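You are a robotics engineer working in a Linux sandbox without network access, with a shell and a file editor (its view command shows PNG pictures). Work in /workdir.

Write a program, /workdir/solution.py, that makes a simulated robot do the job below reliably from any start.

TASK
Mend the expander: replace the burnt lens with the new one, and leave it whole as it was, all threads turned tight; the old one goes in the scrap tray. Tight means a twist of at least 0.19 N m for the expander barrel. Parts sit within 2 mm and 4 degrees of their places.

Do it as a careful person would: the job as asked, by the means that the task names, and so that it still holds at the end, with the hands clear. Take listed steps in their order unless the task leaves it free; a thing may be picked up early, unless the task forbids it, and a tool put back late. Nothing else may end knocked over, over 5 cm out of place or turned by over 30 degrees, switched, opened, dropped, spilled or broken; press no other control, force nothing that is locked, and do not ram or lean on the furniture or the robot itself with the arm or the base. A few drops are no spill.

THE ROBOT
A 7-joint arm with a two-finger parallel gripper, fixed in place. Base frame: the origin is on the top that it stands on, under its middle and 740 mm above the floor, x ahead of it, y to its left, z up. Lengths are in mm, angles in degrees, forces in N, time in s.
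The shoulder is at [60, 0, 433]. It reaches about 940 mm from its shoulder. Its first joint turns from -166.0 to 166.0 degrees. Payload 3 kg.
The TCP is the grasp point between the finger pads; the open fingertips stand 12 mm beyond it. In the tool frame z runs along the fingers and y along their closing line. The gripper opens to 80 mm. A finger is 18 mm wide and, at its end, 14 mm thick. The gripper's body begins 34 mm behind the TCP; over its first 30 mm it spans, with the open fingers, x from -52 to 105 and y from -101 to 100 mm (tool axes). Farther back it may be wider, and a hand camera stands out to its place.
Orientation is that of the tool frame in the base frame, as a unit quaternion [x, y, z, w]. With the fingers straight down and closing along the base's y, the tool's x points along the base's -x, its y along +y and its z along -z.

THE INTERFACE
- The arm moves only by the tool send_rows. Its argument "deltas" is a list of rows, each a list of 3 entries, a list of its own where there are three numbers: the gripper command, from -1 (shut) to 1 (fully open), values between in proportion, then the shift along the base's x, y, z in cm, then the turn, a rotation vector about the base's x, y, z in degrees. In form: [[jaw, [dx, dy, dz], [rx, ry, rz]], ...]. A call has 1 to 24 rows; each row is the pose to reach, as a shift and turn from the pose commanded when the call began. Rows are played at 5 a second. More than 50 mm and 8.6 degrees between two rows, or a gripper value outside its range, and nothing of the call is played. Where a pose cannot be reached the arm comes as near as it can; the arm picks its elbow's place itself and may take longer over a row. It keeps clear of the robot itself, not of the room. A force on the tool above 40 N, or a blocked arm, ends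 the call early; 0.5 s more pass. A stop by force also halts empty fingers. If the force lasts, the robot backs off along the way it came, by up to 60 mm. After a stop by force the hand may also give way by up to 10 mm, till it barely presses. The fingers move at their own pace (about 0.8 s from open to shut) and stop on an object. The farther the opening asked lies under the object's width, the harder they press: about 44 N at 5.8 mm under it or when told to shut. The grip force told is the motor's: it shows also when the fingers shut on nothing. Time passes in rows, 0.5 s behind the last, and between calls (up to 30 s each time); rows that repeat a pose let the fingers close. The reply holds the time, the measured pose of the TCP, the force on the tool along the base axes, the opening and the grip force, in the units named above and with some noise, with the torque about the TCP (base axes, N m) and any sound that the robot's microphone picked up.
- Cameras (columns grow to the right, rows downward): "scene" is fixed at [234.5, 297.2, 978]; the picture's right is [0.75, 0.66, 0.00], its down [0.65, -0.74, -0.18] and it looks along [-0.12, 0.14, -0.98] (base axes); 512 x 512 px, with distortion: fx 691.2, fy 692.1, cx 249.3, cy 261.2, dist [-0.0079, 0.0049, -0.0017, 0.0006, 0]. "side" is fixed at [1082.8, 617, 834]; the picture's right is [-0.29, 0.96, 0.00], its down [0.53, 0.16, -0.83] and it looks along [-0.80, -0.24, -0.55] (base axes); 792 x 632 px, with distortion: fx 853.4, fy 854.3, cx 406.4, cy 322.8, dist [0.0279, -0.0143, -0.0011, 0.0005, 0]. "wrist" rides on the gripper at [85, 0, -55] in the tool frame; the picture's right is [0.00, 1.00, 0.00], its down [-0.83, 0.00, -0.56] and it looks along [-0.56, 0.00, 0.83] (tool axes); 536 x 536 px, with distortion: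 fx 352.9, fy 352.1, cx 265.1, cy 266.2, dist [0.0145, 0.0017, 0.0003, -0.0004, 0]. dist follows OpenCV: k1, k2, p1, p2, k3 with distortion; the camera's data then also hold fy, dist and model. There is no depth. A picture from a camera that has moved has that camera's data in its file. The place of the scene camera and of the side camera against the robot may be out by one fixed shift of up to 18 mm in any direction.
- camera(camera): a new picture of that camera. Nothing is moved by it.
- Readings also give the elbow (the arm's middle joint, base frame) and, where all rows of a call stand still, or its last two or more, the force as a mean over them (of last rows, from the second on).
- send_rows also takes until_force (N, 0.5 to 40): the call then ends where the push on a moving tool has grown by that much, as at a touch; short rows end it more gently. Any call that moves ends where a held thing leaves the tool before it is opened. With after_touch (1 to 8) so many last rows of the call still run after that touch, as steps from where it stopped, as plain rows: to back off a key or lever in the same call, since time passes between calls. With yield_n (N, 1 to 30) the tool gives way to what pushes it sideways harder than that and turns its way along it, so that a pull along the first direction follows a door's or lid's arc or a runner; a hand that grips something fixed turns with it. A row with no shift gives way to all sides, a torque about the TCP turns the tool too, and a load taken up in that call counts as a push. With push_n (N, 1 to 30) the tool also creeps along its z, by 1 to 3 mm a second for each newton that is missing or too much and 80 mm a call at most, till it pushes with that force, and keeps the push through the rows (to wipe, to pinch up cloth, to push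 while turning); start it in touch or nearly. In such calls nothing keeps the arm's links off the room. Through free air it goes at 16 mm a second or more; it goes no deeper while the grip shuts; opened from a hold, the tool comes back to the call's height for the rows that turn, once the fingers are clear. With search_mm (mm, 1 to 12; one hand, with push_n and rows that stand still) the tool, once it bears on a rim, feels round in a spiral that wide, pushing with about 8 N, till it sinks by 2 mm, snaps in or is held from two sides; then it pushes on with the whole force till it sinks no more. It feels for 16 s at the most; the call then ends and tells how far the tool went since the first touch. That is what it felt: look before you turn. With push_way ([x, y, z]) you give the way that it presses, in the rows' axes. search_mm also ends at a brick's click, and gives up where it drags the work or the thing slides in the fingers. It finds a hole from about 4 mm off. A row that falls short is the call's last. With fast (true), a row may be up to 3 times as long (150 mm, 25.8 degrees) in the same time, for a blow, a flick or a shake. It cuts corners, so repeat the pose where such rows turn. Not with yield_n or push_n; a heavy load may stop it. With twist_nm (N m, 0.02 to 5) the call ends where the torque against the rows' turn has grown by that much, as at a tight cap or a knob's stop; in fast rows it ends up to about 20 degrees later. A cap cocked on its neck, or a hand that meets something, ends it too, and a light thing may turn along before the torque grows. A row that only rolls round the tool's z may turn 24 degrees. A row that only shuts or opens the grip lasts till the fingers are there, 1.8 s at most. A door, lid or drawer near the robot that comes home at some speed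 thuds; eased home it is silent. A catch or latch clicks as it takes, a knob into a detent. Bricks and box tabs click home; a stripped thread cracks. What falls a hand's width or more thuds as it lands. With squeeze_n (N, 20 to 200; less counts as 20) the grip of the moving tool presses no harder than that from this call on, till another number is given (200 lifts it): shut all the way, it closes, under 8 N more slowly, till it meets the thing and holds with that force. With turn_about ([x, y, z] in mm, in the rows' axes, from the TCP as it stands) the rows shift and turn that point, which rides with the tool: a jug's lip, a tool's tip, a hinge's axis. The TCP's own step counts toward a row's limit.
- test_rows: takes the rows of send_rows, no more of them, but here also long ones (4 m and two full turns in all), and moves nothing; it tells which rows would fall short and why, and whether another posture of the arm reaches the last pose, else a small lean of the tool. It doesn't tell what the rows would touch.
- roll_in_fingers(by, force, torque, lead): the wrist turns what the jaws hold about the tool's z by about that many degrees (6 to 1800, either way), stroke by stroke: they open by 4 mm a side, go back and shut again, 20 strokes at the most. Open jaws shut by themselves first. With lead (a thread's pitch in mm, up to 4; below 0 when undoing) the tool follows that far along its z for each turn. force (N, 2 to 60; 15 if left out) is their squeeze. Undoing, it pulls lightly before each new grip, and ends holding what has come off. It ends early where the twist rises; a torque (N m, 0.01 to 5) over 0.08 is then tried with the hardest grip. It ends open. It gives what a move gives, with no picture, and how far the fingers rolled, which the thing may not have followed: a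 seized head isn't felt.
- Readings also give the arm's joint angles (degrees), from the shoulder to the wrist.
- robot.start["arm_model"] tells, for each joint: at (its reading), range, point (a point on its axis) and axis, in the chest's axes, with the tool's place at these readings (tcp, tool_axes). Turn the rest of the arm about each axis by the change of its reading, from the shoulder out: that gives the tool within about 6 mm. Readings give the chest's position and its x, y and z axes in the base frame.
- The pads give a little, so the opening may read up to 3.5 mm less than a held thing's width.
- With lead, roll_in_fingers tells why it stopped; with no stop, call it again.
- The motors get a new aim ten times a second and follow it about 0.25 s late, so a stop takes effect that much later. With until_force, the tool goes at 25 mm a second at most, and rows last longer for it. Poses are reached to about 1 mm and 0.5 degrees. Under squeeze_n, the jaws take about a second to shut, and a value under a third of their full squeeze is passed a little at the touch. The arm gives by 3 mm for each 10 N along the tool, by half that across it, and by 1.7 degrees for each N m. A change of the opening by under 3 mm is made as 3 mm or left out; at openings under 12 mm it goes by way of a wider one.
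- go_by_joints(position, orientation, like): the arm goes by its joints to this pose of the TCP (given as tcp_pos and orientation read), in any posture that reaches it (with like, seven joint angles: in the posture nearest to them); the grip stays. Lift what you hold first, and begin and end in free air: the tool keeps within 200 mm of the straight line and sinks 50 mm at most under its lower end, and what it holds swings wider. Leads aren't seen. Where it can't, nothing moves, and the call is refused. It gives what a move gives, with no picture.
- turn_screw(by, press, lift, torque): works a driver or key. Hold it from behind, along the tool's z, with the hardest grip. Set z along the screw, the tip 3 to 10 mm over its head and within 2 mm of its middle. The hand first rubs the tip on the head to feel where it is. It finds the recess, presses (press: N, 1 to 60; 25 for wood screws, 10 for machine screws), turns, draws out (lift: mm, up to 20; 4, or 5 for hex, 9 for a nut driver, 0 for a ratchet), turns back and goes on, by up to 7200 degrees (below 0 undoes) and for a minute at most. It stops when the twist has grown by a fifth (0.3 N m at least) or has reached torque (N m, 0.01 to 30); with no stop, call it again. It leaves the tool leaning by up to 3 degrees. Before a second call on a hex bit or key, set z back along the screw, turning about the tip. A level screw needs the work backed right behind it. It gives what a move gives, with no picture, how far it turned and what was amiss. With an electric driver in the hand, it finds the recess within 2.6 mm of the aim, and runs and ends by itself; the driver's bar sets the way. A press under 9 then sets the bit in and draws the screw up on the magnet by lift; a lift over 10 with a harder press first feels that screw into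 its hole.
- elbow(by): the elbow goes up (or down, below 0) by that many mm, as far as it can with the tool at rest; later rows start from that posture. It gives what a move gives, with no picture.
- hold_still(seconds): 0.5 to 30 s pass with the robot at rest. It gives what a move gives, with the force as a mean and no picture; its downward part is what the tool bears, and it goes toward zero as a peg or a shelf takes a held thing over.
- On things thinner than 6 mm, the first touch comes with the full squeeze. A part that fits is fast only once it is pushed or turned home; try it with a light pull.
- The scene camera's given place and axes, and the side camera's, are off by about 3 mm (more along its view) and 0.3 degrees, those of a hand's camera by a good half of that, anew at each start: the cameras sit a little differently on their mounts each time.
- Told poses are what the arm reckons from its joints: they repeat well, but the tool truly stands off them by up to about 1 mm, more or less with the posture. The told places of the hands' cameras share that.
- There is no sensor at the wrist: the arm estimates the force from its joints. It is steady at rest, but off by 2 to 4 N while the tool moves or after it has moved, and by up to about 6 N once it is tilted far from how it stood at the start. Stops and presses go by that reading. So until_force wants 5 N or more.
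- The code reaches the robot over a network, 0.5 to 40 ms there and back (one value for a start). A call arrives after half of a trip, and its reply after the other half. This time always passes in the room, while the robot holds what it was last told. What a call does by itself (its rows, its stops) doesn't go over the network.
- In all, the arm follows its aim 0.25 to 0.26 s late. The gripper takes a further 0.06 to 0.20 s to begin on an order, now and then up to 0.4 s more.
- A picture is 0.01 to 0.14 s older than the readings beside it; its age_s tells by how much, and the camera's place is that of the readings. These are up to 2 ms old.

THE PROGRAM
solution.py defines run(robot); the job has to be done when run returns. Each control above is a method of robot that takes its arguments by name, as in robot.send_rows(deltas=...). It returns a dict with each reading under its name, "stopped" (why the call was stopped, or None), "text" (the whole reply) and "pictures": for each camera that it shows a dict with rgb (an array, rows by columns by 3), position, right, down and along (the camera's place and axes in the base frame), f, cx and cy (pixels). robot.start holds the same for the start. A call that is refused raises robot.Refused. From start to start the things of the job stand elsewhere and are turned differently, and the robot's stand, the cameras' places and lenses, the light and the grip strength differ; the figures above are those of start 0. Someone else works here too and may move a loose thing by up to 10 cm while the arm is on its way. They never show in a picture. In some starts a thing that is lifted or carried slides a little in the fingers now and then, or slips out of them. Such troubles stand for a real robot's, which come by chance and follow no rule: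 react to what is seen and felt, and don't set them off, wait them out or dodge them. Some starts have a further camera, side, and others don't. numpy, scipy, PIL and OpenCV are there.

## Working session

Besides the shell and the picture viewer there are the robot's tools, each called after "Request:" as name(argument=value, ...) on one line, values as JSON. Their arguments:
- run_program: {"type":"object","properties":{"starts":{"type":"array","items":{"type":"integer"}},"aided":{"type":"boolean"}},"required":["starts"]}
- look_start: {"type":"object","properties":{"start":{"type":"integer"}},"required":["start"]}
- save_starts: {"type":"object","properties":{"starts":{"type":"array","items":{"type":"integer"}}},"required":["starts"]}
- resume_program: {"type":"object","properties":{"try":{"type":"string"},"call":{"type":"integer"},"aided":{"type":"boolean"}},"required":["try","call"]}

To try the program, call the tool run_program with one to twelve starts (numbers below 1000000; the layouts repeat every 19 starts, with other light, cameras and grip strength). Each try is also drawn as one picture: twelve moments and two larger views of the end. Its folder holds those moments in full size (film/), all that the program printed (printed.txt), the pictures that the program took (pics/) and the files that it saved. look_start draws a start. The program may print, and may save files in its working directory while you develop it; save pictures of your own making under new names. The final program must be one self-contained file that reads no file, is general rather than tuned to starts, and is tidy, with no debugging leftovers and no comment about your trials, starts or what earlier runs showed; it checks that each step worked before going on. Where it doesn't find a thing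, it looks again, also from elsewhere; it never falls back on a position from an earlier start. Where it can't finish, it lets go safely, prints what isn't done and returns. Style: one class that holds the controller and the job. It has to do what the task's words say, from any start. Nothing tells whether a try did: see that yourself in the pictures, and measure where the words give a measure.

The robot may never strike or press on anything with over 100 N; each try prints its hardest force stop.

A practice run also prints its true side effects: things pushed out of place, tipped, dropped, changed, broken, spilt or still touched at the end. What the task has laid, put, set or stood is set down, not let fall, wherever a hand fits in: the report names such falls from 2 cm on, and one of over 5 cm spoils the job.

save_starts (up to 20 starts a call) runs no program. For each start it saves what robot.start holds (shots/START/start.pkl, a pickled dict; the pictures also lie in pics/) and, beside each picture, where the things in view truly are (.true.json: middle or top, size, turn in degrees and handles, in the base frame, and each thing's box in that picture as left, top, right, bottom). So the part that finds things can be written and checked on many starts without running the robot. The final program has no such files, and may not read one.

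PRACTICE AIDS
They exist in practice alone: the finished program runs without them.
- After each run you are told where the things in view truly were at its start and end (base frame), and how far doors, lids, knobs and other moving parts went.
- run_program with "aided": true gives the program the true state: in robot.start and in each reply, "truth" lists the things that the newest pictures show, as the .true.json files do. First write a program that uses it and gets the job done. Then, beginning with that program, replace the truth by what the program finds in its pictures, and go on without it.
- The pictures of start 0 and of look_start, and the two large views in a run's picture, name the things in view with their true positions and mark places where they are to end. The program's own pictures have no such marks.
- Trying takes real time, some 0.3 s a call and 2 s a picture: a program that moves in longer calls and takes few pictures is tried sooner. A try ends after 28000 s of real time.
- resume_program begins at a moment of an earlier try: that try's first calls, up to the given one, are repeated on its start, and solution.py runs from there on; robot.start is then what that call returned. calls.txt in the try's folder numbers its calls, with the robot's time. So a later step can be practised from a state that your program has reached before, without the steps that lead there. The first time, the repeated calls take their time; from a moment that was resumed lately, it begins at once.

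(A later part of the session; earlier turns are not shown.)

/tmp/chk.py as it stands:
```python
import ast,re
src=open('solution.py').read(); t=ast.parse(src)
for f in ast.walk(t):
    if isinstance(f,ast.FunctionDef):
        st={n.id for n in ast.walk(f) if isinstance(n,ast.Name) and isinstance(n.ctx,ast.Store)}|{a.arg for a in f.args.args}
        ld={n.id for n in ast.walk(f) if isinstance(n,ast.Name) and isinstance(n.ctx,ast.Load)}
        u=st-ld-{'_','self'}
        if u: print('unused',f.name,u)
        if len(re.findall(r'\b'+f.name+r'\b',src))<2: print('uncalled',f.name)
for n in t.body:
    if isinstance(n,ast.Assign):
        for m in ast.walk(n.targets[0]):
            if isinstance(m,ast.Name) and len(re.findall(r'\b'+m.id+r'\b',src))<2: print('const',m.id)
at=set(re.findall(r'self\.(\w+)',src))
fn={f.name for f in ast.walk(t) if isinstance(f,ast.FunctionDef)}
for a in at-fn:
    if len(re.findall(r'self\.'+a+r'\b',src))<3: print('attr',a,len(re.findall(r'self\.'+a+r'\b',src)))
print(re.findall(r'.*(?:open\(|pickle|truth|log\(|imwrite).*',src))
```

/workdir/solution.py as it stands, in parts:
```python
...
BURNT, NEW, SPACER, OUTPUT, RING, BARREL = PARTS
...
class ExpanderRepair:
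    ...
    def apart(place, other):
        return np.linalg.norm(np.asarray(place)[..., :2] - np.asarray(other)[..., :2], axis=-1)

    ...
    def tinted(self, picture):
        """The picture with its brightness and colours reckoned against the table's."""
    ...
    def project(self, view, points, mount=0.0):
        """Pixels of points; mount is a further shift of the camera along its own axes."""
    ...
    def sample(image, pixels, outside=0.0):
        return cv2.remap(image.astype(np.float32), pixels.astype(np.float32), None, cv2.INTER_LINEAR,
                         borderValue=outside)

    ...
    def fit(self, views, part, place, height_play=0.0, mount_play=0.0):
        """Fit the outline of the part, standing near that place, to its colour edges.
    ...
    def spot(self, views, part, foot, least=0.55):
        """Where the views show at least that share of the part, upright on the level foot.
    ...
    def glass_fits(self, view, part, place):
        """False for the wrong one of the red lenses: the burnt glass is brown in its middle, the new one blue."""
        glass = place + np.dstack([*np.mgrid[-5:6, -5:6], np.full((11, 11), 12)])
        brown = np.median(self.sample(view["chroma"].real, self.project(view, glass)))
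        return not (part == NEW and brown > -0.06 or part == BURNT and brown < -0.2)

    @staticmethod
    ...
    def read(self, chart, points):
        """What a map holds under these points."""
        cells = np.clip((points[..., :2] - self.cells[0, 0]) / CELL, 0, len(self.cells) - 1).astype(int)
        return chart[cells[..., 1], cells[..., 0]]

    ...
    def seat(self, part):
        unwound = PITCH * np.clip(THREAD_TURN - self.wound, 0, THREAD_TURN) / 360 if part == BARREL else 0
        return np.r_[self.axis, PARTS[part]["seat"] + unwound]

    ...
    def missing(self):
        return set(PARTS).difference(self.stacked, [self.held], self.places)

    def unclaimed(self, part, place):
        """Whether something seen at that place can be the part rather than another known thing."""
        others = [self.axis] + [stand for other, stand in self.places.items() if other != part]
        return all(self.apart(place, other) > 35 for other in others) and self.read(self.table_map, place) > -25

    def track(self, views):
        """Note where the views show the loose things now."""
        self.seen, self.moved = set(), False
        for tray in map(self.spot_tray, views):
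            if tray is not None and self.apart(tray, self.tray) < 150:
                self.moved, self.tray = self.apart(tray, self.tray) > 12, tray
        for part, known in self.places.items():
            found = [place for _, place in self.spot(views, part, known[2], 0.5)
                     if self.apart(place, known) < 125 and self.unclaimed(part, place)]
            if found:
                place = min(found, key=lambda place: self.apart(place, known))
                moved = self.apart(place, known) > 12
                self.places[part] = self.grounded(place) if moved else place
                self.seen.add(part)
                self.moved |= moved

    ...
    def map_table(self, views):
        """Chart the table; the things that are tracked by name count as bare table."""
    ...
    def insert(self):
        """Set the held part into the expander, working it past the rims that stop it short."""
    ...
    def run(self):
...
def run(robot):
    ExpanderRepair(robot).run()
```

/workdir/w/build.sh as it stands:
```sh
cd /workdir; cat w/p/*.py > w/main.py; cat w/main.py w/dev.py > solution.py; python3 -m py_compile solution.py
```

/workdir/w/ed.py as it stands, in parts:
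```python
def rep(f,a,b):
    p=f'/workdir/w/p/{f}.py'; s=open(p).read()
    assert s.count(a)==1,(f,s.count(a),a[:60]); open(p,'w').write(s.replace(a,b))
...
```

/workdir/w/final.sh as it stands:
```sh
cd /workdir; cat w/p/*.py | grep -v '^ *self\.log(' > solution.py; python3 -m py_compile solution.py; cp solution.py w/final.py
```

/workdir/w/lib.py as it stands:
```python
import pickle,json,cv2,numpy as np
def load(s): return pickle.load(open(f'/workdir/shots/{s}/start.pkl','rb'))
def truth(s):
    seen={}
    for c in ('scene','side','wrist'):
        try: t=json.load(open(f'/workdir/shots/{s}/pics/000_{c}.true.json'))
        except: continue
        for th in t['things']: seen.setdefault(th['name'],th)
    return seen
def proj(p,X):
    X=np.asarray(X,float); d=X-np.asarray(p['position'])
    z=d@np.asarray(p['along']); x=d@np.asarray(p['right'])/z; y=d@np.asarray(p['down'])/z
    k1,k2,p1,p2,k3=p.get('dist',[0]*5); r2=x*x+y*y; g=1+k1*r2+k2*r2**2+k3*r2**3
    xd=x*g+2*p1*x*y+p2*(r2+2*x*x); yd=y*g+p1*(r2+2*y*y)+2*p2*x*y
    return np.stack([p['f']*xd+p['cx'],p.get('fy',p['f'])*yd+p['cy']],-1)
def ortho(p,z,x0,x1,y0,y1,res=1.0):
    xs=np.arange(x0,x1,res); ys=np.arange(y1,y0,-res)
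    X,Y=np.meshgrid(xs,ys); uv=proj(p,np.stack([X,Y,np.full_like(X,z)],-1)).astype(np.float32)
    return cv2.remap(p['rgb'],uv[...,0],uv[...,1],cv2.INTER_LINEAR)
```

View /workdir/runs/083_start269/film.png

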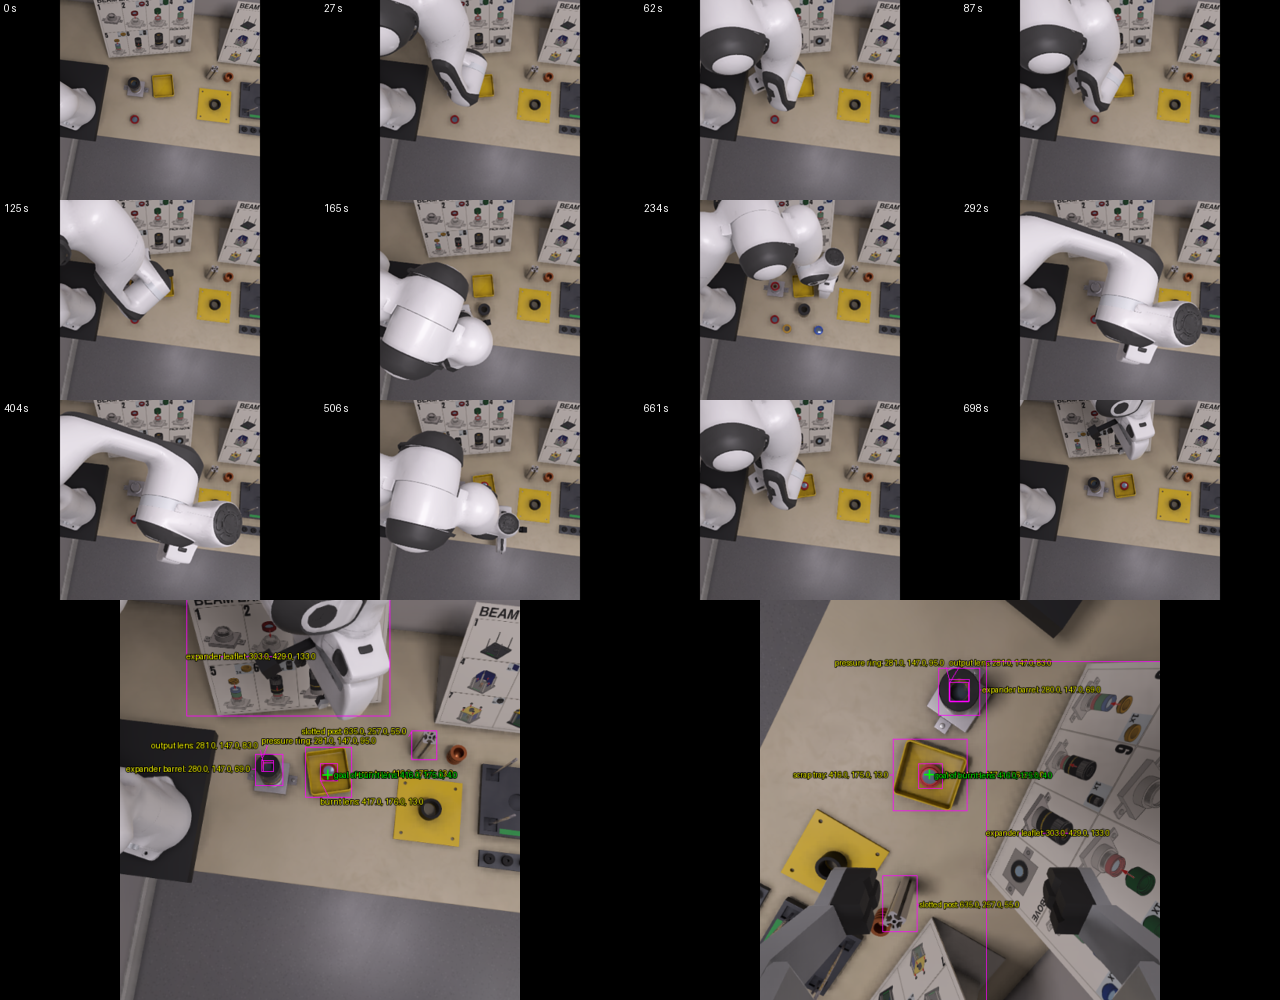

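```bash
cd /workdir && python3 - <<'E'
import cv2,numpy as np
ns=[194,201,204,206,209,211,217,221,228,230,232,235,240,242,254,260,261,266,269,271]
out=[]
for n in ns:
    im=cv2.resize(cv2.imread(f'runs/083_start269/pics/{n:03d}_wrist.png'),(330,330),interpolation=cv2.INTER_AREA)
    cv2.putText(im,str(n),(5,18),0,0.55,(0,255,0),2); out.append(im)
cv2.imwrite('w/a.png',np.vstack([np.hstack(out[i:i+5]) for i in range(0,20,5)]))
E
```

```text
(no output)
```

View /workdir/w/a.png

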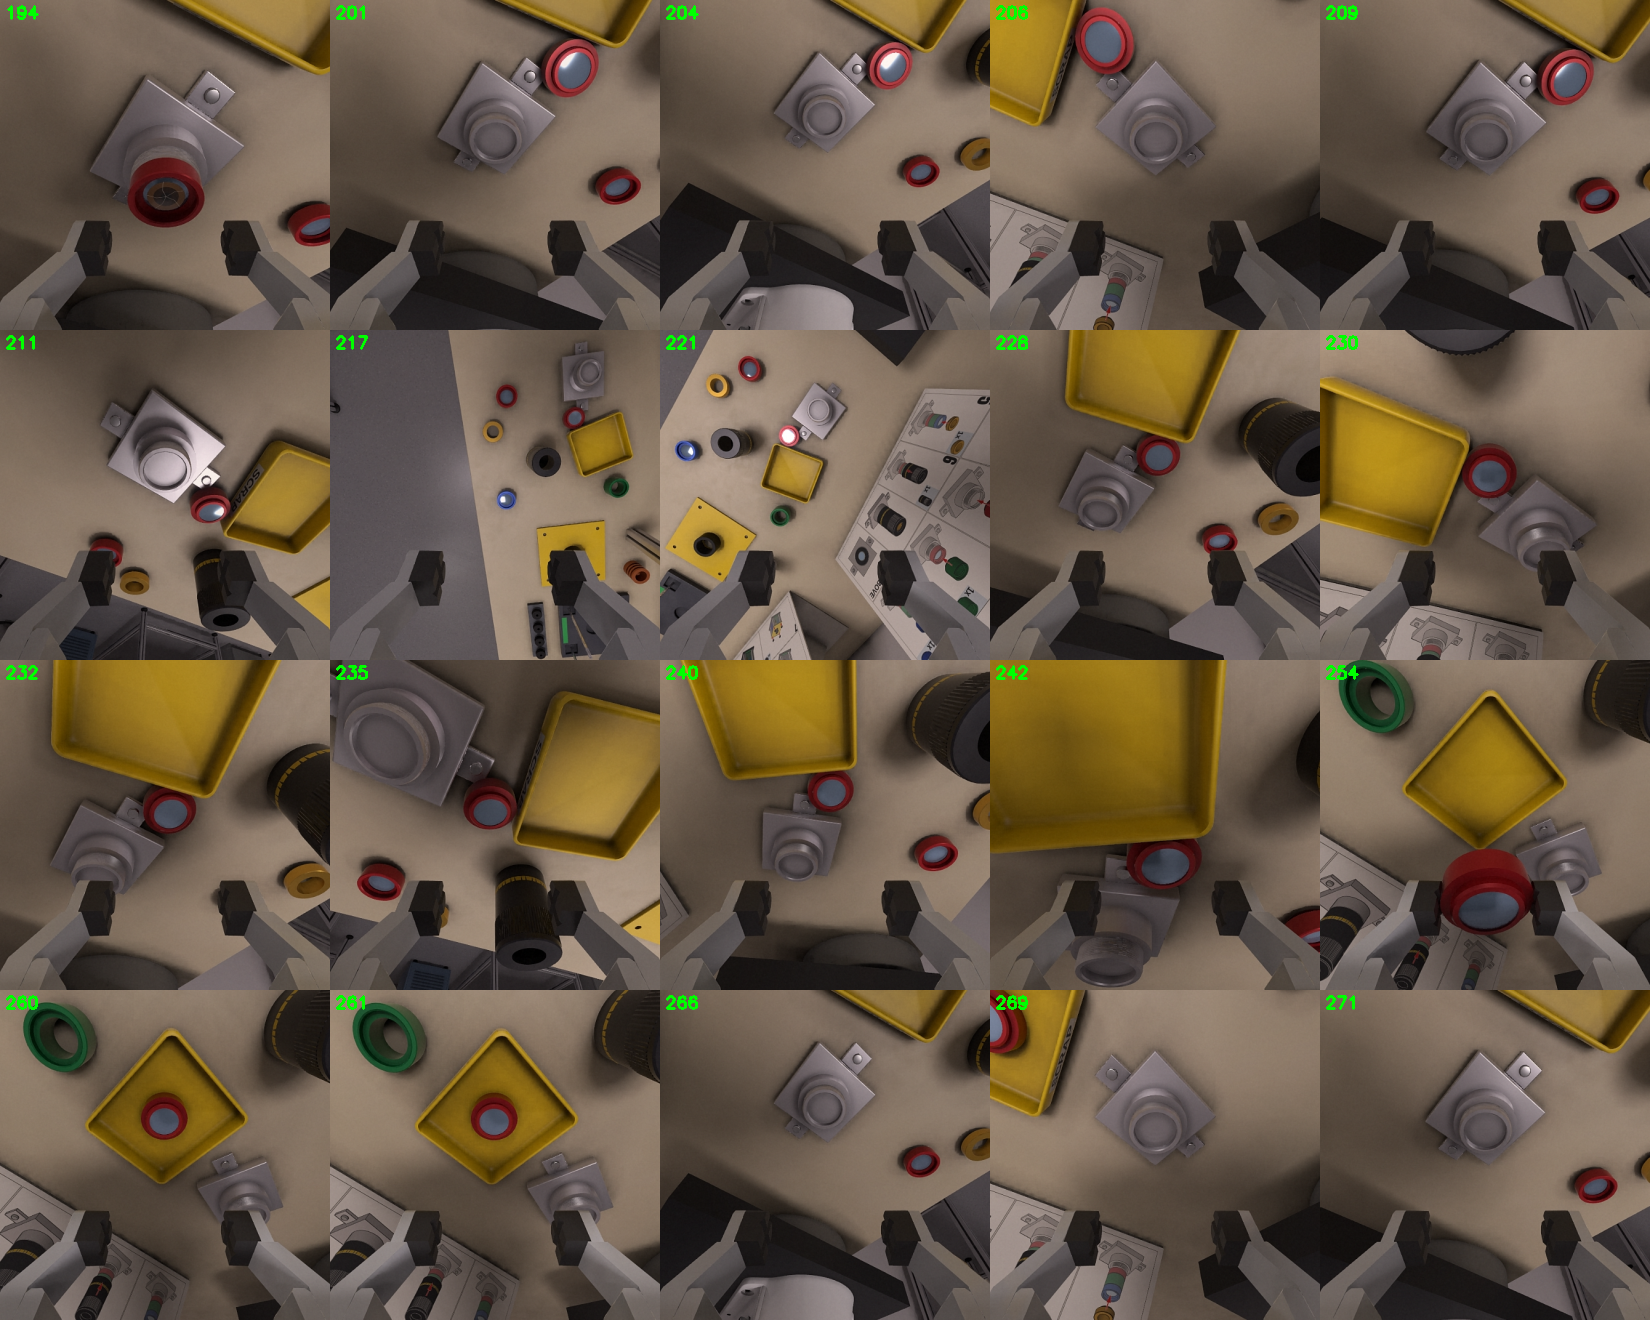

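```bash
cd /workdir && cat runs/083_start269/pics/260_wrist.json; echo; cat > w/g269.py <<'E'
import json,cv2,numpy as np,sys
sys.path.insert(0,'/workdir/w')
from lib import load
exec(open('/workdir/solution.py').read())
class R: pass
r=R(); r.start=load(269%19); e=ExpanderRepair(r)
def pic(n):
    d=json.load(open(f'/workdir/runs/083_start269/pics/{n:03d}_wrist.json'))
    d=d.get('camera',d) if isinstance(d.get('camera'),dict) else d
    return dict(d,rgb=cv2.imread(f'/workdir/runs/083_start269/pics/{n:03d}_wrist.png')[...,::-1].copy())
e.table_colour=np.median([pic(k)['rgb'][40:330,140:400] for k in (3,6,8)],(0,1,2)).astype(np.float32)
def brown(view,part,place):
    glass = place + np.dstack([*np.mgrid[-5:6, -5:6], np.full((11, 11), 12)])
    e.b[tuple(np.round(place[:2]))]=round(float(np.median(e.sample(view["chroma"].real, e.project(view, glass)))),2)
    return True
e.glass_fits=brown
for n in [201,204,206,209,211,217,219,221,228,230,232,235,240,242,260,261,279,281,283,473]:
    e.b={}
    f=e.spot([e.tinted(pic(n))],BURNT,0,0.5)
    print(n,[(np.round(p[:2]).tolist(),round(v,2),e.b[tuple(np.round(p[:2]))]) for v,p in f])
E
cd w && python3 g269.py
```

```text
{"position": [492.1, 134.0, 195.0], "right": [-0.4916, -0.8708, -0.0047], "down": [-0.7204, 0.4037, 0.564], "along": [-0.4892, 0.2807, -0.8258], "f": 352.9, "cx": 265.1, "cy": 266.2, "fy": 352.1, "dist": [0.0145, 0.0017, 0.0003, -0.0004, 0], "model": "radial", "age_s": 0.09}
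201 [([297.0, -3.0], np.float64(0.99), -0.34), ([355.0, 128.0], np.float64(0.74), -0.36)]
204 [([297.0, -4.0], np.float64(1.0), -0.34), ([354.0, 127.0], np.float64(0.61), -0.3)]
206 [([353.0, 125.0], np.float64(1.0), -0.35)]
209 [([297.0, -3.0], np.float64(1.0), -0.34), ([355.0, 128.0], np.float64(0.65), -0.36)]
211 [([294.0, -1.0], np.float64(0.6), -0.02), ([352.0, 130.0], np.float64(0.6), -0.33)]
217 [([298.0, -4.0], np.float64(1.0), -0.33), ([357.0, 127.0], np.float64(1.0), -0.34)]
219 [([297.0, -3.0], np.float64(1.0), -0.34), ([355.0, 128.0], np.float64(1.0), -0.35), ([731.0, 262.0], np.float64(0.61), 0.68)]
221 [([297.0, -2.0], np.float64(1.0), -0.34), ([355.0, 130.0], np.float64(0.93), -0.15)]
228 [([298.0, -4.0], np.float64(0.86), -0.35)]
230 [([354.0, 125.0], np.float64(0.76), -0.34)]
232 [([356.0, 128.0], np.float64(0.57), -0.33)]
235 [([295.0, -1.0], np.float64(0.97), -0.34), ([353.0, 131.0], np.float64(0.58), -0.33)]
240 [([298.0, -4.0], np.float64(0.96), -0.35), ([356.0, 127.0], np.float64(0.61), -0.34)]
242 []
260 [([416.0, 177.0], np.float64(0.56), -0.35)]
261 [([416.0, 177.0], np.float64(0.56), -0.35)]
279 [([731.0, 265.0], np.float64(1.21), 0.69), ([731.0, 265.0], np.float64(1.21), 0.69), ([297.0, -4.0], np.float64(1.0), -0.34), ([418.0, 178.0], np.float64(0.81), -0.35)]
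281 [([296.0, -3.0], np.float64(1.0), -0.34), ([417.0, 180.0], np.float64(1.0), -0.35), ([731.0, 262.0], np.float64(0.58), 0.68)]
283 [([296.0, -4.0], np.float64(1.0), -0.34), ([417.0, 178.0], np.float64(1.0), -0.35)]
473 [([416.0, 178.0], np.float64(1.0), -0.35)]
```

```bash
cd /workdir && cat > w/gall.py <<'E'
import json,cv2,numpy as np,sys,glob,os
from multiprocessing import Pool
sys.path.insert(0,'/workdir/w')
from lib import load
cv2.setNumThreads(1)
exec(open('/workdir/solution.py').read())
class R: pass
def one(run):
    s=int(run.split('start')[1]); r=R(); r.start=load(s%19); e=ExpanderRepair(r)
    fs=sorted(glob.glob(run+'/pics/*_wrist.png'))[1:]
    def pic(f): return dict(json.load(open(f[:-3]+'json')),rgb=cv2.imread(f)[...,::-1].copy())
    e.table_colour=np.median([pic(k)['rgb'][40:330,140:400] for k in fs[:3]],(0,1,2)).astype(np.float32)
    def brown(view,part,place):
        glass = place + np.dstack([*np.mgrid[-5:6, -5:6], np.full((11, 11), 12)])
        e.b[tuple(np.round(place[:2]))]=round(float(np.median(e.sample(view["chroma"].real, e.project(view, glass)))),2)
        return True
    e.glass_fits=brown
    G=[]
    for f in fs:
        e.b={}
        for v,p in e.spot([e.tinted(pic(f))],BURNT,2,0.5):
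            b=e.b[tuple(np.round(p[:2]))]
            for g in G:
                if e.apart(g[0],p)<20: g[1].append(b); break
            else: G.append((p,[b]))
    return s,[(np.round(p[:2]).astype(int).tolist(),len(b),min(b),float(np.round(np.median(b),2)),max(b)) for p,b in G]
with Pool(4) as P:
    for s,g in P.map(one,sorted(glob.glob('/workdir/runs/08[123]_start*'))): print(s,' '.join(f"{p}x{n}:{a}/{m}/{b}" for p,n,a,m,b in g if m>-0.2))
E
cd w && time python3 gall.py
```

```text
236 [333, 708]x1:0.98/0.98/0.98 [239, 414]x4:-0.08/0.05/0.1
237 [179, 455]x5:0.12/0.15/0.2
238 [765, 171]x3:0.79/0.79/0.81 [500, 9]x4:-0.14/0.02/0.26
239 [31, -451]x6:-0.12/0.15/0.18
240 [127, 544]x3:0.12/0.17/0.36
241 [398, 126]x4:0.1/0.2/0.31
242 [210, -401]x5:0.06/0.15/0.26
243 [300, 326]x2:0.03/0.1/0.17
244 [190, -436]x4:0.08/0.21/0.28
245 [101, -465]x6:0.05/0.17/0.24
246 [475, 149]x2:0.13/0.16/0.19
247 [119, 472]x5:0.14/0.17/0.26
248 [166, -450]x3:0.08/0.11/0.22
249 [756, 172]x3:0.8/0.82/0.83 [489, 95]x5:0.12/0.2/0.23 [714, 155]x1:0.8/0.8/0.8
250 [413, 174]x10:0.03/0.12/0.34
251 [528, -225]x1:-0.05/-0.05/-0.05 [177, -487]x4:0.12/0.22/0.25
252 [284, 200]x12:0.04/0.22/0.39
253 [118, -436]x7:0.1/0.15/0.26
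254 [417, 123]x3:0.04/0.2/0.32
255 [333, 706]x1:1.02/1.02/1.02 [239, 416]x2:-0.04/0.0/0.04
256 [-259, 634]x1:-0.19/-0.19/-0.19 [331, 727]x1:0.62/0.62/0.62 [178, 452]x4:0.15/0.18/0.2
257 [500, 11]x2:-0.13/-0.12/-0.1
258 [144, -197]x2:-0.12/0.04/0.2 [28, -450]x4:-0.13/-0.02/0.21
259 [95, 292]x1:0.15/0.15/0.15 [127, 540]x4:0.17/0.18/0.32
260 [398, 128]x5:0.11/0.22/0.35 [746, 174]x2:0.67/0.67/0.67
261 [204, -402]x16:0.0/0.14/0.29
262 [303, 325]x2:0.06/0.15/0.23
263 [185, -437]x4:-0.14/0.1/0.24
264 [100, -467]x3:0.05/0.07/0.22
265 [478, 145]x2:0.14/0.18/0.22
266 [118, 470]x6:0.09/0.13/0.22
267 [164, -449]x3:0.13/0.14/0.21
268 [493, 98]x9:0.12/0.16/0.24 [741, 167]x1:0.83/0.83/0.83
269 [730, 260]x5:0.67/0.69/0.69
270 [173, -488]x5:0.01/0.19/0.24
271 [280, 203]x8:0.03/0.2/0.46
real	7m51.037s
user	10m57.436s
sys	4m3.889s
```

```bash
cd /workdir && cp -r w/p w/p_v6 && cp solution.py w/final_v6.py && cd w && cat ed.py && python3 - <<'E'
from ed import *
rep('2see','''        """False for the wrong one of the red lenses: the burnt glass is brown in its middle, the new one blue."""
''','''        """Whether the glass suits the part: the burnt lens is brown in its middle, the new one blue.

        Upside down the burnt lens is blue too, and is known only by standing elsewhere than the new one.
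        """
''')
rep('2see','''        return not (part == NEW and brown > -0.06 or part == BURNT and brown < -0.2)
''','''        if part == BURNT:
            return brown < 0.55 and (brown > -0.2 or NEW in self.places)
        return part != NEW or brown < -0.06
''')
rep('6find','''            found = [place for _, place in self.spot(views, part, known[2], 0.5)
                     if self.apart(place, known) < 125 and self.unclaimed(part, place)]
''','''            reach = 35 if part == NEW and BURNT in self.missing() else 125    # a fallen burnt lens may look new
            found = [place for _, place in self.spot(views, part, known[2], 0.5)
                     if self.apart(place, known) < reach and self.unclaimed(part, place)]
''')
E
cd .. && sh w/build.sh && diff <(cat w/p_v6/*.py) <(cat w/p/*.py)
```

```text
def rep(f,a,b):
    p=f'/workdir/w/p/{f}.py'; s=open(p).read()
    assert s.count(a)==1,(f,s.count(a),a[:60]); open(p,'w').write(s.replace(a,b))
def fn(f,name,new):
    """replace a method"""
    import re
    p=f'/workdir/w/p/{f}.py'; s=open(p).read()
    m=re.search(r'(    @\w+\n)?    def '+name+r'\(.*?\n\n(?=    def |    @|    # ----|\ndef |\Z)',s,re.S); assert m,name
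    open(p,'w').write(s[:m.start()]+new+s[m.end():])
223c223,226
<         """False for the wrong one of the red lenses: the burnt glass is brown in its middle, the new one blue."""
---
>         """Whether the glass suits the part: the burnt lens is brown in its middle, the new one blue.
> 
>         Upside down the burnt lens is blue too, and is known only by standing elsewhere than the new one.
>         """
226c229,231
<         return not (part == NEW and brown > -0.06 or part == BURNT and brown < -0.2)
---
>         if part == BURNT:
>             return brown < 0.55 and (brown > -0.2 or NEW in self.places)
>         return part != NEW or brown < -0.06
637a643
>             reach = 35 if part == NEW and BURNT in self.missing() else 125    # a fallen burnt lens may look new
639c645
<                      if self.apart(place, known) < 125 and self.unclaimed(part, place)]
---
>                      if self.apart(place, known) < reach and self.unclaimed(part, place)]
```

```bash
cd /workdir && sh w/final.sh && awk 'length>120' solution.py; python3 /tmp/chk.py | head -5; md5sum solution.py
```

```text
uncalled __init__
attr zero 2
attr tcp_zero 2
attr tool_zero 2
['        maps = {"black": np.log(1.2 / (light + 0.02)) / 1.5}', '        light = cv2.GaussianBlur(np.log(view["light"] + 0.05), (0, 0), 1)']
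3437e7f6f4823841c8ab3b28acf662a1  solution.py
```

Request:
run_program(starts=[269,272,273,274,275,276,277,278,279,280,281,282])

```text
start 269: the program ran to its end; ended at 640 s after 397 calls; force stops 0; side effects: none; picture: runs/084_start269/film.png
truly, at the start (base frame, mm): new lens middle [297.0, -6.0, 9.0], turned 123.0 degrees; output lens middle [280.0, 147.0, 83.0], turned 0.0 degrees; pressure ring middle [280.0, 147.0, 95.0], turned 0.0 degrees; expander barrel middle [280.0, 147.0, 69.0], turned 0.0 degrees; exp scrap top [411.0, 175.0, 4.0], turned -78.0 degrees; expander leaflet middle [303.0, 429.0, 133.0], turned 12.0 degrees
truly, at the end (base frame, mm): new lens middle [280.0, 147.0, 46.0], turned 124.0 degrees; output lens middle [280.0, 148.0, 83.0], turned -34.0 degrees; pressure ring middle [280.0, 148.0, 95.0], turned -17.0 degrees; expander barrel middle [280.0, 147.0, 69.0], turned -54.0 degrees; burnt lens middle [413.0, 175.0, 13.0], turned -69.0 degrees; exp scrap top [411.0, 175.0, 4.0], turned -78.0 degrees; expander leaflet middle [303.0, 429.0, 133.0], turned 12.0 degrees; scrap tray middle [411.0, 175.0, 13.0], turned -78.0 degrees; slotted post middle [635.0, 257.0, 55.0], turned -2.0 degrees
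Taking stock: the output lens has slipped out of the fingers.
The expander is mended.

start 272: the program ran to its end; ended at 566 s after 357 calls; force stops 0; side effects: none; picture: runs/084_start272/film.png
truly, at the start (base frame, mm): new lens middle [4.0, -293.0, 9.0], turned 114.0 degrees; output lens middle [97.0, -280.0, 83.0], turned -90.0 degrees; pressure ring middle [97.0, -280.0, 95.0], turned -90.0 degrees; expander barrel middle [97.0, -280.0, 69.0], turned -90.0 degrees; exp scrap top [118.0, -437.0, 4.0], turned 117.0 degrees; expander leaflet middle [384.0, -355.0, 133.0], turned -93.0 degrees; scrap tray middle [118.0, -437.0, 13.0], turned 117.0 degrees; slotted post middle [207.0, -635.0, 55.0], turned -92.0 degrees
truly, at the end (base frame, mm): new lens middle [97.0, -280.0, 46.0], turned 114.0 degrees; output lens middle [97.0, -280.0, 83.0], turned 179.0 degrees; pressure ring middle [97.0, -279.0, 95.0], turned -69.0 degrees; expander barrel middle [97.0, -280.0, 69.0], turned -135.0 degrees; burnt lens middle [118.0, -437.0, 13.0], turned 147.0 degrees; exp scrap top [118.0, -437.0, 4.0], turned 117.0 degrees; scrap tray middle [118.0, -437.0, 13.0], turned 117.0 degrees; expander leaflet middle [384.0, -355.0, 133.0], turned -93.0 degrees; slotted post middle [207.0, -635.0, 55.0], turned -92.0 degrees
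The expander is mended.

start 273: the program ran to its end; ended at 615 s after 380 calls; force stops 0; side effects: none; picture: runs/084_start273/film.png
truly, at the start (base frame, mm): new lens middle [347.0, -17.0, 9.0], turned 150.0 degrees; output lens middle [280.0, 97.0, 83.0], turned 0.0 degrees; pressure ring middle [280.0, 97.0, 95.0], turned 0.0 degrees; expander barrel middle [280.0, 97.0, 69.0], turned 0.0 degrees; exp scrap top [419.0, 124.0, 4.0], turned 118.0 degrees; expander leaflet middle [304.0, 388.0, 133.0], turned 1.0 degrees; scrap tray middle [419.0, 124.0, 13.0], turned 118.0 degrees; slotted post middle [635.0, 207.0, 55.0], turned -2.0 degrees; beam dump middle [725.0, 207.0, 18.0], turned 0.0 degrees; guard roof middle [670.0, 62.0, 16.0], turned 0.0 degrees
truly, at the end (base frame, mm): new lens middle [280.0, 97.0, 46.0], turned 149.0 degrees; output lens middle [280.0, 97.0, 83.0], turned -27.0 degrees; pressure ring middle [280.0, 97.0, 95.0], turned 0.0 degrees; expander barrel middle [280.0, 97.0, 69.0], turned -33.0 degrees; burnt lens middle [421.0, 123.0, 13.0], turned -42.0 degrees; exp scrap top [419.0, 124.0, 4.0], turned 118.0 degrees; scrap tray middle [419.0, 124.0, 13.0], turned 118.0 degrees; expander leaflet middle [304.0, 388.0, 133.0], turned 1.0 degrees; slotted post middle [635.0, 207.0, 55.0], turned -2.0 degrees
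The expander is mended.

start 274: the program ran to its end; ended at 607 s after 369 calls; force stops 0; side effects: none; picture: runs/084_start274/film.png
truly, at the start (base frame, mm): new lens middle [270.0, 280.0, 9.0], turned 39.0 degrees; output lens middle [94.0, 302.0, 83.0], turned 45.0 degrees; pressure ring middle [94.0, 302.0, 95.0], turned 45.0 degrees; expander barrel middle [94.0, 302.0, 69.0], turned 45.0 degrees; exp scrap top [240.0, 414.0, 4.0], turned 160.0 degrees; expander leaflet middle [-78.0, 431.0, 133.0], turned 55.0 degrees
truly, at the end (base frame, mm): new lens middle [94.0, 302.0, 46.0], turned 115.0 degrees; output lens middle [94.0, 302.0, 83.0], turned -33.0 degrees; pressure ring middle [94.0, 301.0, 95.0], turned -96.0 degrees; expander barrel middle [94.0, 302.0, 69.0], turned -50.0 degrees; burnt lens middle [241.0, 415.0, 13.0], turned -21.0 degrees; exp scrap top [240.0, 414.0, 4.0], turned 160.0 degrees; expander leaflet middle [-78.0, 431.0, 133.0], turned 55.0 degrees; scrap tray middle [240.0, 414.0, 13.0], turned 160.0 degrees
The expander is mended.

start 275: the program ran to its end; ended at 691 s after 409 calls; force stops 0; side effects: none; picture: runs/084_start275/film.png
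truly, at the start (base frame, mm): new lens middle [261.0, 327.0, 9.0], turned 105.0 degrees; output lens middle [94.0, 302.0, 83.0], turned 45.0 degrees; pressure ring middle [94.0, 302.0, 95.0], turned 45.0 degrees; expander barrel middle [94.0, 302.0, 69.0], turned 45.0 degrees; exp scrap top [178.0, 454.0, 4.0], turned 27.0 degrees; expander leaflet middle [-140.0, 460.0, 133.0], turned 42.0 degrees; scrap tray middle [178.0, 454.0, 13.0], turned 27.0 degrees; slotted post middle [267.0, 631.0, 55.0], turned 43.0 degrees
truly, at the end (base frame, mm): new lens middle [94.0, 302.0, 46.0], turned 148.0 degrees; output lens middle [94.0, 301.0, 83.0], turned 160.0 degrees; pressure ring middle [94.0, 301.0, 95.0], turned -27.0 degrees; expander barrel middle [94.0, 302.0, 69.0], turned 26.0 degrees; burnt lens middle [179.0, 456.0, 13.0], turned 36.0 degrees; exp scrap top [179.0, 454.0, 4.0], turned 27.0 degrees; expander leaflet middle [-140.0, 460.0, 133.0], turned 42.0 degrees; scrap tray middle [179.0, 454.0, 13.0], turned 27.0 degrees
Taking stock: the spacer has slipped out of the fingers.
The expander is mended.

start 276: the program ran to its end; ended at 589 s after 355 calls; force stops 0; side effects: none; picture: runs/084_start276/film.png
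truly, at the start (base frame, mm): new lens middle [378.0, -21.0, 9.0], turned 133.0 degrees; output lens middle [280.0, 47.0, 83.0], turned 0.0 degrees; pressure ring middle [280.0, 47.0, 95.0], turned 0.0 degrees; expander barrel middle [280.0, 47.0, 69.0], turned 0.0 degrees; exp scrap top [496.0, 13.0, 4.0], turned -84.0 degrees; scrap tray middle [496.0, 13.0, 13.0], turned -84.0 degrees; guard roof middle [670.0, 12.0, 16.0], turned 0.0 degrees; slotted post middle [635.0, 157.0, 55.0], turned -2.0 degrees
truly, at the end (base frame, mm): new lens middle [280.0, 47.0, 46.0], turned 133.0 degrees; output lens middle [281.0, 47.0, 83.0], turned -143.0 degrees; pressure ring middle [281.0, 47.0, 95.0], turned -27.0 degrees; expander barrel middle [280.0, 47.0, 69.0], turned -2.0 degrees; burnt lens middle [497.0, 12.0, 13.0], turned -51.0 degrees; exp scrap top [496.0, 13.0, 4.0], turned -84.0 degrees; scrap tray middle [496.0, 13.0, 13.0], turned -84.0 degrees; slotted post middle [635.0, 157.0, 55.0], turned -2.0 degrees; expander leaflet middle [258.0, 286.0, 133.0], turned -13.0 degrees
The expander is mended.

start 277: the program ran to its end; ended at 575 s after 359 calls; force stops 0; side effects: none; picture: runs/084_start277/film.png
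truly, at the start (base frame, mm): new lens middle [168.0, -356.0, 9.0], turned -170.0 degrees; output lens middle [97.0, -280.0, 83.0], turned -90.0 degrees; pressure ring middle [97.0, -280.0, 95.0], turned -90.0 degrees; expander barrel middle [97.0, -280.0, 69.0], turned -90.0 degrees; exp scrap top [30.0, -448.0, 4.0], turned -21.0 degrees; scrap tray middle [30.0, -448.0, 13.0], turned -21.0 degrees; slotted post middle [207.0, -635.0, 55.0], turned -92.0 degrees; guard roof middle [62.0, -670.0, 16.0], turned -90.0 degrees; expander leaflet middle [337.0, -291.0, 133.0], turned -97.0 degrees; beam dump middle [207.0, -725.0, 18.0], turned -90.0 degrees
truly, at the end (base frame, mm): new lens middle [97.0, -280.0, 46.0], turned 170.0 degrees; output lens middle [96.0, -281.0, 83.0], turned 135.0 degrees; pressure ring middle [97.0, -281.0, 95.0], turned -150.0 degrees; expander barrel middle [97.0, -280.0, 69.0], turned -94.0 degrees; burnt lens middle [32.0, -447.0, 13.0], turned -19.0 degrees; exp scrap top [30.0, -448.0, 4.0], turned -21.0 degrees; expander leaflet middle [337.0, -291.0, 133.0], turned -97.0 degrees; scrap tray middle [30.0, -448.0, 13.0], turned -21.0 degrees; slotted post middle [207.0, -635.0, 55.0], turned -92.0 degrees
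The expander is mended.

start 278: the program ran to its end; ended at 516 s after 311 calls; force stops 0; side effects: none; picture: runs/084_start278/film.png
truly, at the start (base frame, mm): new lens middle [49.0, 348.0, 9.0], turned -9.0 degrees; output lens middle [153.0, 330.0, 83.0], turned 90.0 degrees; pressure ring middle [153.0, 330.0, 95.0], turned 90.0 degrees; expander barrel middle [153.0, 330.0, 69.0], turned 90.0 degrees; exp scrap top [129.0, 543.0, 4.0], turned 88.0 degrees; expander leaflet middle [-131.0, 447.0, 133.0], turned 99.0 degrees
truly, at the end (base frame, mm): new lens middle [153.0, 330.0, 46.0], turned -32.0 degrees; output lens middle [153.0, 330.0, 83.0], turned 142.0 degrees; pressure ring middle [153.0, 330.0, 95.0], turned 121.0 degrees; expander barrel middle [153.0, 330.0, 69.0], turned -166.0 degrees; burnt lens middle [129.0, 544.0, 13.0], turned 129.0 degrees; exp scrap top [129.0, 543.0, 4.0], turned 88.0 degrees; scrap tray middle [129.0, 543.0, 13.0], turned 88.0 degrees; expander leaflet middle [-131.0, 447.0, 133.0], turned 99.0 degrees
The expander is mended.

start 279: the program ran to its end; ended at 609 s after 379 calls; force stops 0; side effects: none; picture: runs/084_start279/film.png
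truly, at the start (base frame, mm): new lens middle [441.0, -29.0, 9.0], turned 178.0 degrees; output lens middle [280.0, 47.0, 83.0], turned 0.0 degrees; pressure ring middle [280.0, 47.0, 95.0], turned 0.0 degrees; expander barrel middle [280.0, 47.0, 69.0], turned 0.0 degrees; exp scrap top [401.0, 124.0, 4.0], turned -67.0 degrees; expander leaflet middle [408.0, 342.0, 133.0], turned 6.0 degrees; scrap tray middle [401.0, 124.0, 13.0], turned -67.0 degrees
truly, at the end (base frame, mm): new lens middle [280.0, 47.0, 46.0], turned -174.0 degrees; output lens middle [280.0, 48.0, 83.0], turned 72.0 degrees; pressure ring middle [280.0, 48.0, 95.0], turned -66.0 degrees; expander barrel middle [280.0, 47.0, 69.0], turned -5.0 degrees; burnt lens middle [401.0, 123.0, 13.0], turned -60.0 degrees; exp scrap top [401.0, 124.0, 4.0], turned -67.0 degrees; scrap tray middle [401.0, 124.0, 13.0], turned -67.0 degrees; slotted post middle [635.0, 157.0, 55.0], turned -2.0 degrees; expander leaflet middle [408.0, 342.0, 133.0], turned 6.0 degrees
Taking stock: the output lens has slipped out of the fingers.
The expander is mended.

start 280: the program ran to its end; ended at 598 s after 359 calls; force stops 0; side effects: none; picture: runs/084_start280/film.png
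truly, at the start (base frame, mm): new lens middle [38.0, -449.0, 9.0], turned 152.0 degrees; output lens middle [97.0, -280.0, 83.0], turned -90.0 degrees; pressure ring middle [97.0, -280.0, 95.0], turned -90.0 degrees; expander barrel middle [97.0, -280.0, 69.0], turned -90.0 degrees; exp scrap top [206.0, -402.0, 4.0], turned -53.0 degrees; expander leaflet middle [403.0, -389.0, 133.0], turned -88.0 degrees; scrap tray middle [206.0, -402.0, 13.0], turned -53.0 degrees
truly, at the end (base frame, mm): new lens middle [97.0, -280.0, 46.0], turned 161.0 degrees; output lens middle [97.0, -279.0, 83.0], turned -130.0 degrees; pressure ring middle [97.0, -279.0, 95.0], turned 137.0 degrees; expander barrel middle [97.0, -280.0, 69.0], turned -94.0 degrees; burnt lens middle [203.0, -403.0, 13.0], turned 136.0 degrees; exp scrap top [206.0, -402.0, 4.0], turned -53.0 degrees; scrap tray middle [206.0, -402.0, 13.0], turned -53.0 degrees; expander leaflet middle [403.0, -389.0, 133.0], turned -88.0 degrees; slotted post middle [207.0, -635.0, 55.0], turned -92.0 degrees
The expander is mended.

start 281: the program ran to its end; ended at 623 s after 405 calls; force stops 0; side effects: none; picture: runs/084_start281/film.png
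truly, at the start (base frame, mm): new lens middle [384.0, 212.0, 9.0], turned -87.0 degrees; output lens middle [200.0, 196.0, 83.0], turned 45.0 degrees; pressure ring middle [200.0, 196.0, 95.0], turned 45.0 degrees; expander barrel middle [200.0, 196.0, 69.0], turned 45.0 degrees; exp scrap top [305.0, 326.0, 4.0], turned -137.0 degrees; expander leaflet middle [61.0, 472.0, 133.0], turned 44.0 degrees; slotted post middle [373.0, 525.0, 55.0], turned 43.0 degrees; scrap tray middle [305.0, 326.0, 13.0], turned -137.0 degrees
truly, at the end (base frame, mm): new lens middle [200.0, 196.0, 46.0], turned -81.0 degrees; output lens middle [200.0, 196.0, 83.0], turned -30.0 degrees; pressure ring middle [200.0, 196.0, 95.0], turned 37.0 degrees; expander barrel middle [200.0, 196.0, 69.0], turned 41.0 degrees; burnt lens middle [305.0, 325.0, 13.0], turned -3.0 degrees; exp scrap top [305.0, 326.0, 4.0], turned -137.0 degrees; scrap tray middle [305.0, 326.0, 13.0], turned -137.0 degrees; expander leaflet middle [61.0, 472.0, 133.0], turned 44.0 degrees; slotted post middle [373.0, 525.0, 55.0], turned 43.0 degrees
The expander is mended.

start 282: the program ran to its end; ended at 589 s after 358 calls; force stops 0; side effects: none; picture: runs/084_start282/film.png
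truly, at the start (base frame, mm): new lens middle [27.0, -398.0, 9.0], turned -161.0 degrees; output lens middle [97.0, -280.0, 83.0], turned -90.0 degrees; pressure ring middle [97.0, -280.0, 95.0], turned -90.0 degrees; expander barrel middle [97.0, -280.0, 69.0], turned -90.0 degrees; exp scrap top [188.0, -436.0, 4.0], turned -84.0 degrees; guard roof middle [62.0, -670.0, 16.0], turned -90.0 degrees; scrap tray middle [188.0, -436.0, 13.0], turned -84.0 degrees; slotted post middle [207.0, -635.0, 55.0], turned -92.0 degrees; knurled nut middle [-38.0, -817.0, 15.0], turned -90.0 degrees
truly, at the end (base frame, mm): new lens middle [97.0, -280.0, 46.0], turned -161.0 degrees; output lens middle [98.0, -280.0, 83.0], turned -13.0 degrees; pressure ring middle [97.0, -280.0, 95.0], turned -162.0 degrees; expander barrel middle [97.0, -280.0, 69.0], turned -54.0 degrees; burnt lens middle [186.0, -437.0, 13.0], turned -141.0 degrees; exp scrap top [188.0, -436.0, 4.0], turned -84.0 degrees; scrap tray middle [188.0, -436.0, 13.0], turned -84.0 degrees; expander leaflet middle [381.0, -274.0, 133.0], turned -84.0 degrees; slotted post middle [207.0, -635.0, 55.0], turned -92.0 degrees
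The expander is mended.
```

```bash
cd /workdir && cp solution.py w/final_v7.py && cat w/mkres.py; cat w/dev.py; sed -n 160,172p runs/083_start269/calls.txt; cat w/build.sh
```

```text
import sys,pickle,zlib,base64,os,numpy as np
sys.path.insert(0,'/workdir/w')
from lib import load
run,n=sys.argv[1:3]; os.system('sh /workdir/w/build.sh')
S=pickle.load(open(f'/workdir/runs/{run}/state{n}.pkl','rb'))
for k in ('table_map','air_map'): S[k]=np.round(S[k]/2).astype(np.int16)*2
sc={k:v for k,v in load(int(run.split('start')[1])%19)['pictures']['scene'].items() if k!='rgb'}
blob=base64.b64encode(zlib.compress(pickle.dumps((S,sc)),9))
open('/workdir/solution.py','a').write(f'''
import zlib, base64
def _run(robot):
    S, sc = pickle.loads(zlib.decompress(base64.b64decode({blob!r})))
    e = ExpanderRepair.__new__(ExpanderRepair); e.width = 0.0; e.__dict__.update(S); e.robot = robot; e.now = robot.hold_still(seconds=0.5)
    robot.start = dict(robot.start, pictures=dict(scene=sc))
    e.table_map = e.table_map.astype(np.float32); e.air_map = e.air_map.astype(np.float32)
    e.cells = e.shoulder + np.dstack(np.meshgrid(*[np.arange(-MAP_REACH, MAP_REACH, CELL)] * 2))
    e.survey = e.take_stock
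    try: e.mend(); print('mended')
    except Exception as error: print('Stopped', error); e.log(traceback.format_exc()); e.withdraw()
''')


# ---- dev ----
import pickle, time, traceback
np.set_printoptions(precision=2, suppress=True, linewidth=220)
class Proxy:
    def __init__(s, robot):
        s.r = robot; s.start = robot.start; s.Refused = robot.Refused; s.n = 0; s.t0 = time.time(); s.pics = []; s.f = open('trace.txt', 'w'); s.truth = {}; s.path = []; s.last = robot.start
        for t in robot.start.get('truth', []) or []: s.truth[t['name']] = t
    def __getattr__(s, name):
        def call(**kw):
            s.n += 1
            try: rep = getattr(s.r, name)(**kw)
            except s.Refused as e:
                print(s.n, name, 'REFUSED', e, file=s.f); raise
            opt = {k: v for k, v in kw.items() if k not in ('deltas', 'position', 'orientation', 'like')}
            if 'deltas' in kw: opt['rows'] = (len(kw['deltas']), round(kw['deltas'][-1][0], 2), np.round(np.array(kw['deltas'][-1][1]) * 10, 1).tolist(), np.round(kw['deltas'][-1][2], 1).tolist())
            if name == 'camera':
                s.pics.append((s.n, rep, s.last))
                ch = []
                for t in rep.get('truth', []) or []:
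                    o = s.truth.get(t['name']); s.truth[t['name']] = t
                    if 'centre' in t and (o is None or o['centre'] != t['centre'] or o['tilt'] != t['tilt']): ch.append((t['name'], t['centre'], t['tilt']))
                print(s.n, 'camera', ch, file=s.f)
            elif 'tcp_pos' in rep:
                m = Rotation.from_quat(rep['orientation']).as_matrix()
                extra = [l for l in rep['text'].split('\n') if not l.startswith(('stop', 'hardest')) and l.split(':')[0] not in ('mean force', 'time_s', 'tcp_pos', 'orientation', 'contact_force', 'wrist_torque', 'width', 'finger_force', 'joint angles', 'elbow', "joints allow a turn about the tool's z of", 'taken', 'chest position', 'chest axes')]
                line = f"{s.n} {name[:4]} {opt} R{time.time()-s.t0:.0f} t{rep['time_s']} p{rep['tcp_pos']} yaw {np.degrees(np.arctan2(m[0,1],-m[1,1])):.1f} tilt {np.degrees(np.arccos(min(1,-m[2,2]))):.1f} F{rep['contact_force']} T{rep['wrist_torque']} w{rep['width']} {rep['finger_force']} q{[int(v) for v in rep['joint angles']]} {rep['stopped'] or ''} {extra or ''}"
                print(line, file=s.f)
                if any('first touch' not in l for l in extra) or (rep['stopped'] and 'asked' not in rep['stopped']): print('  !', s.n, name[:4], round(rep['tcp_pos'][2]), (rep['stopped'] or '').replace('stopped in ', '')[:45], str(extra)[-70:])
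                s.path.append((s.n, name, s.last['joint angles'], rep['joint angles'], rep['width'])); s.last = rep
            else: print(s.n, name, opt, rep['text'], file=s.f)
            s.f.flush()
            return rep
        return call
_run = run
def _log(self, *a):
    a = [round(float(v), 2) if isinstance(v, (float, np.floating)) else v for v in a]
    print('  #', *a, file=self.robot.f)
    if a[0] == 'MISHAP': pickle.dump({k: v for k, v in self.__dict__.items() if k not in ('robot', 'now', 'cells', 'survey')}, open('state%d.pkl' % self.robot.n, 'wb'))
ExpanderRepair.log = _log
def run(robot):
    p = Proxy(robot)
    try: _run(p)
    except Exception: print(traceback.format_exc()[-300:]); print(traceback.format_exc(), file=p.f); p.camera(camera='wrist'); p.hold_still(seconds=2); p.camera(camera='wrist')
    finally:
        p.f.close(); pickle.dump(dict(pics=[(n, {k: v for k, v in r.items() if k != 'pictures'}, {c: {k: v for k, v in q.items() if k != 'rgb'} for c, q in r['pictures'].items()}, l) for n, r, l in p.pics], path=p.path, truth=p.truth), open('log.pkl', 'wb'))
160 248.6 s test_rows
161 248.6 s camera
162 253.1 s send_rows
163 253.1 s camera
164 256.5 s send_rows
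165 257.6 s send_rows
166 259.2 s send_rows
167 260.9 s send_rows
168 262.2 s send_rows
169 262.2 s camera
170 265.8 s go_by_joints
171 266.7 s send_rows
172 266.7 s camera
cd /workdir; cat w/p/*.py > w/main.py; cat w/main.py w/dev.py > solution.py; python3 -m py_compile solution.py
```

```bash
cd /workdir/w && cat > st269.py <<'E'
import json,cv2,numpy as np,sys,pickle
sys.path.insert(0,'/workdir/w')
from lib import load
exec(open('/workdir/w/final_v7.py').read())
class R: pass
r=R(); r.start=load(269%19); e=ExpanderRepair(r)
def pic(n):
    return dict(json.load(open(f'/workdir/runs/083_start269/pics/{n:03d}_wrist.json')),rgb=cv2.imread(f'/workdir/runs/083_start269/pics/{n:03d}_wrist.png')[...,::-1].copy())
e.table_colour=np.median([pic(k)['rgb'][40:330,140:400] for k in (3,6,8)],(0,1,2)).astype(np.float32)
V=[e.tinted(pic(k)) for k in (3,6,8)]
e.axis=e.spot(V,BARREL,30,0.42)[0][1][:2]; e.places[NEW]=e.spot(V,NEW,0)[0][1]; e.tray=[t for t in map(e.spot_tray,V) if t is not None][-1]
e.map_table(V)
p,s,m=e.fit([e.tinted(pic(k)) for k in (16,18,21,23)],BARREL,e.seat(BARREL),mount_play=3); e.axis,e.mount=p[:2],m
V=[e.tinted(pic(k)) for k in (217,219,221)]
for part in (BARREL,RING,OUTPUT,SPACER): e.places[part]=[p for _,p in e.spot(V,part,0) if e.unclaimed(part,p)][0]
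e.stacked=[]; e.wound=0; e.jaw=-1; e.held=None
print(e.axis,e.mount,e.tray,e.places)
pickle.dump({k:v for k,v in e.__dict__.items() if k not in ('robot','now','cells')},open('/workdir/runs/083_start269/state167.pkl','wb'))
E
python3 st269.py && python3 mkres.py 083_start269 167 && wc ../solution.py
```

```text
Traceback (most recent call last):
  File "/workdir/w/st269.py", line 15, in <module>
    for part in (BARREL,RING,OUTPUT,SPACER): e.places[part]=[p for _,p in e.spot(V,part,0) if e.unclaimed(part,p)][0]
                                                            ~~~~~~~~~~~~~~~~~~~~~~~~~~~~~~~~~~~~~~~~~~~~~~~~~~~~~~^^^
IndexError: list index out of range
```

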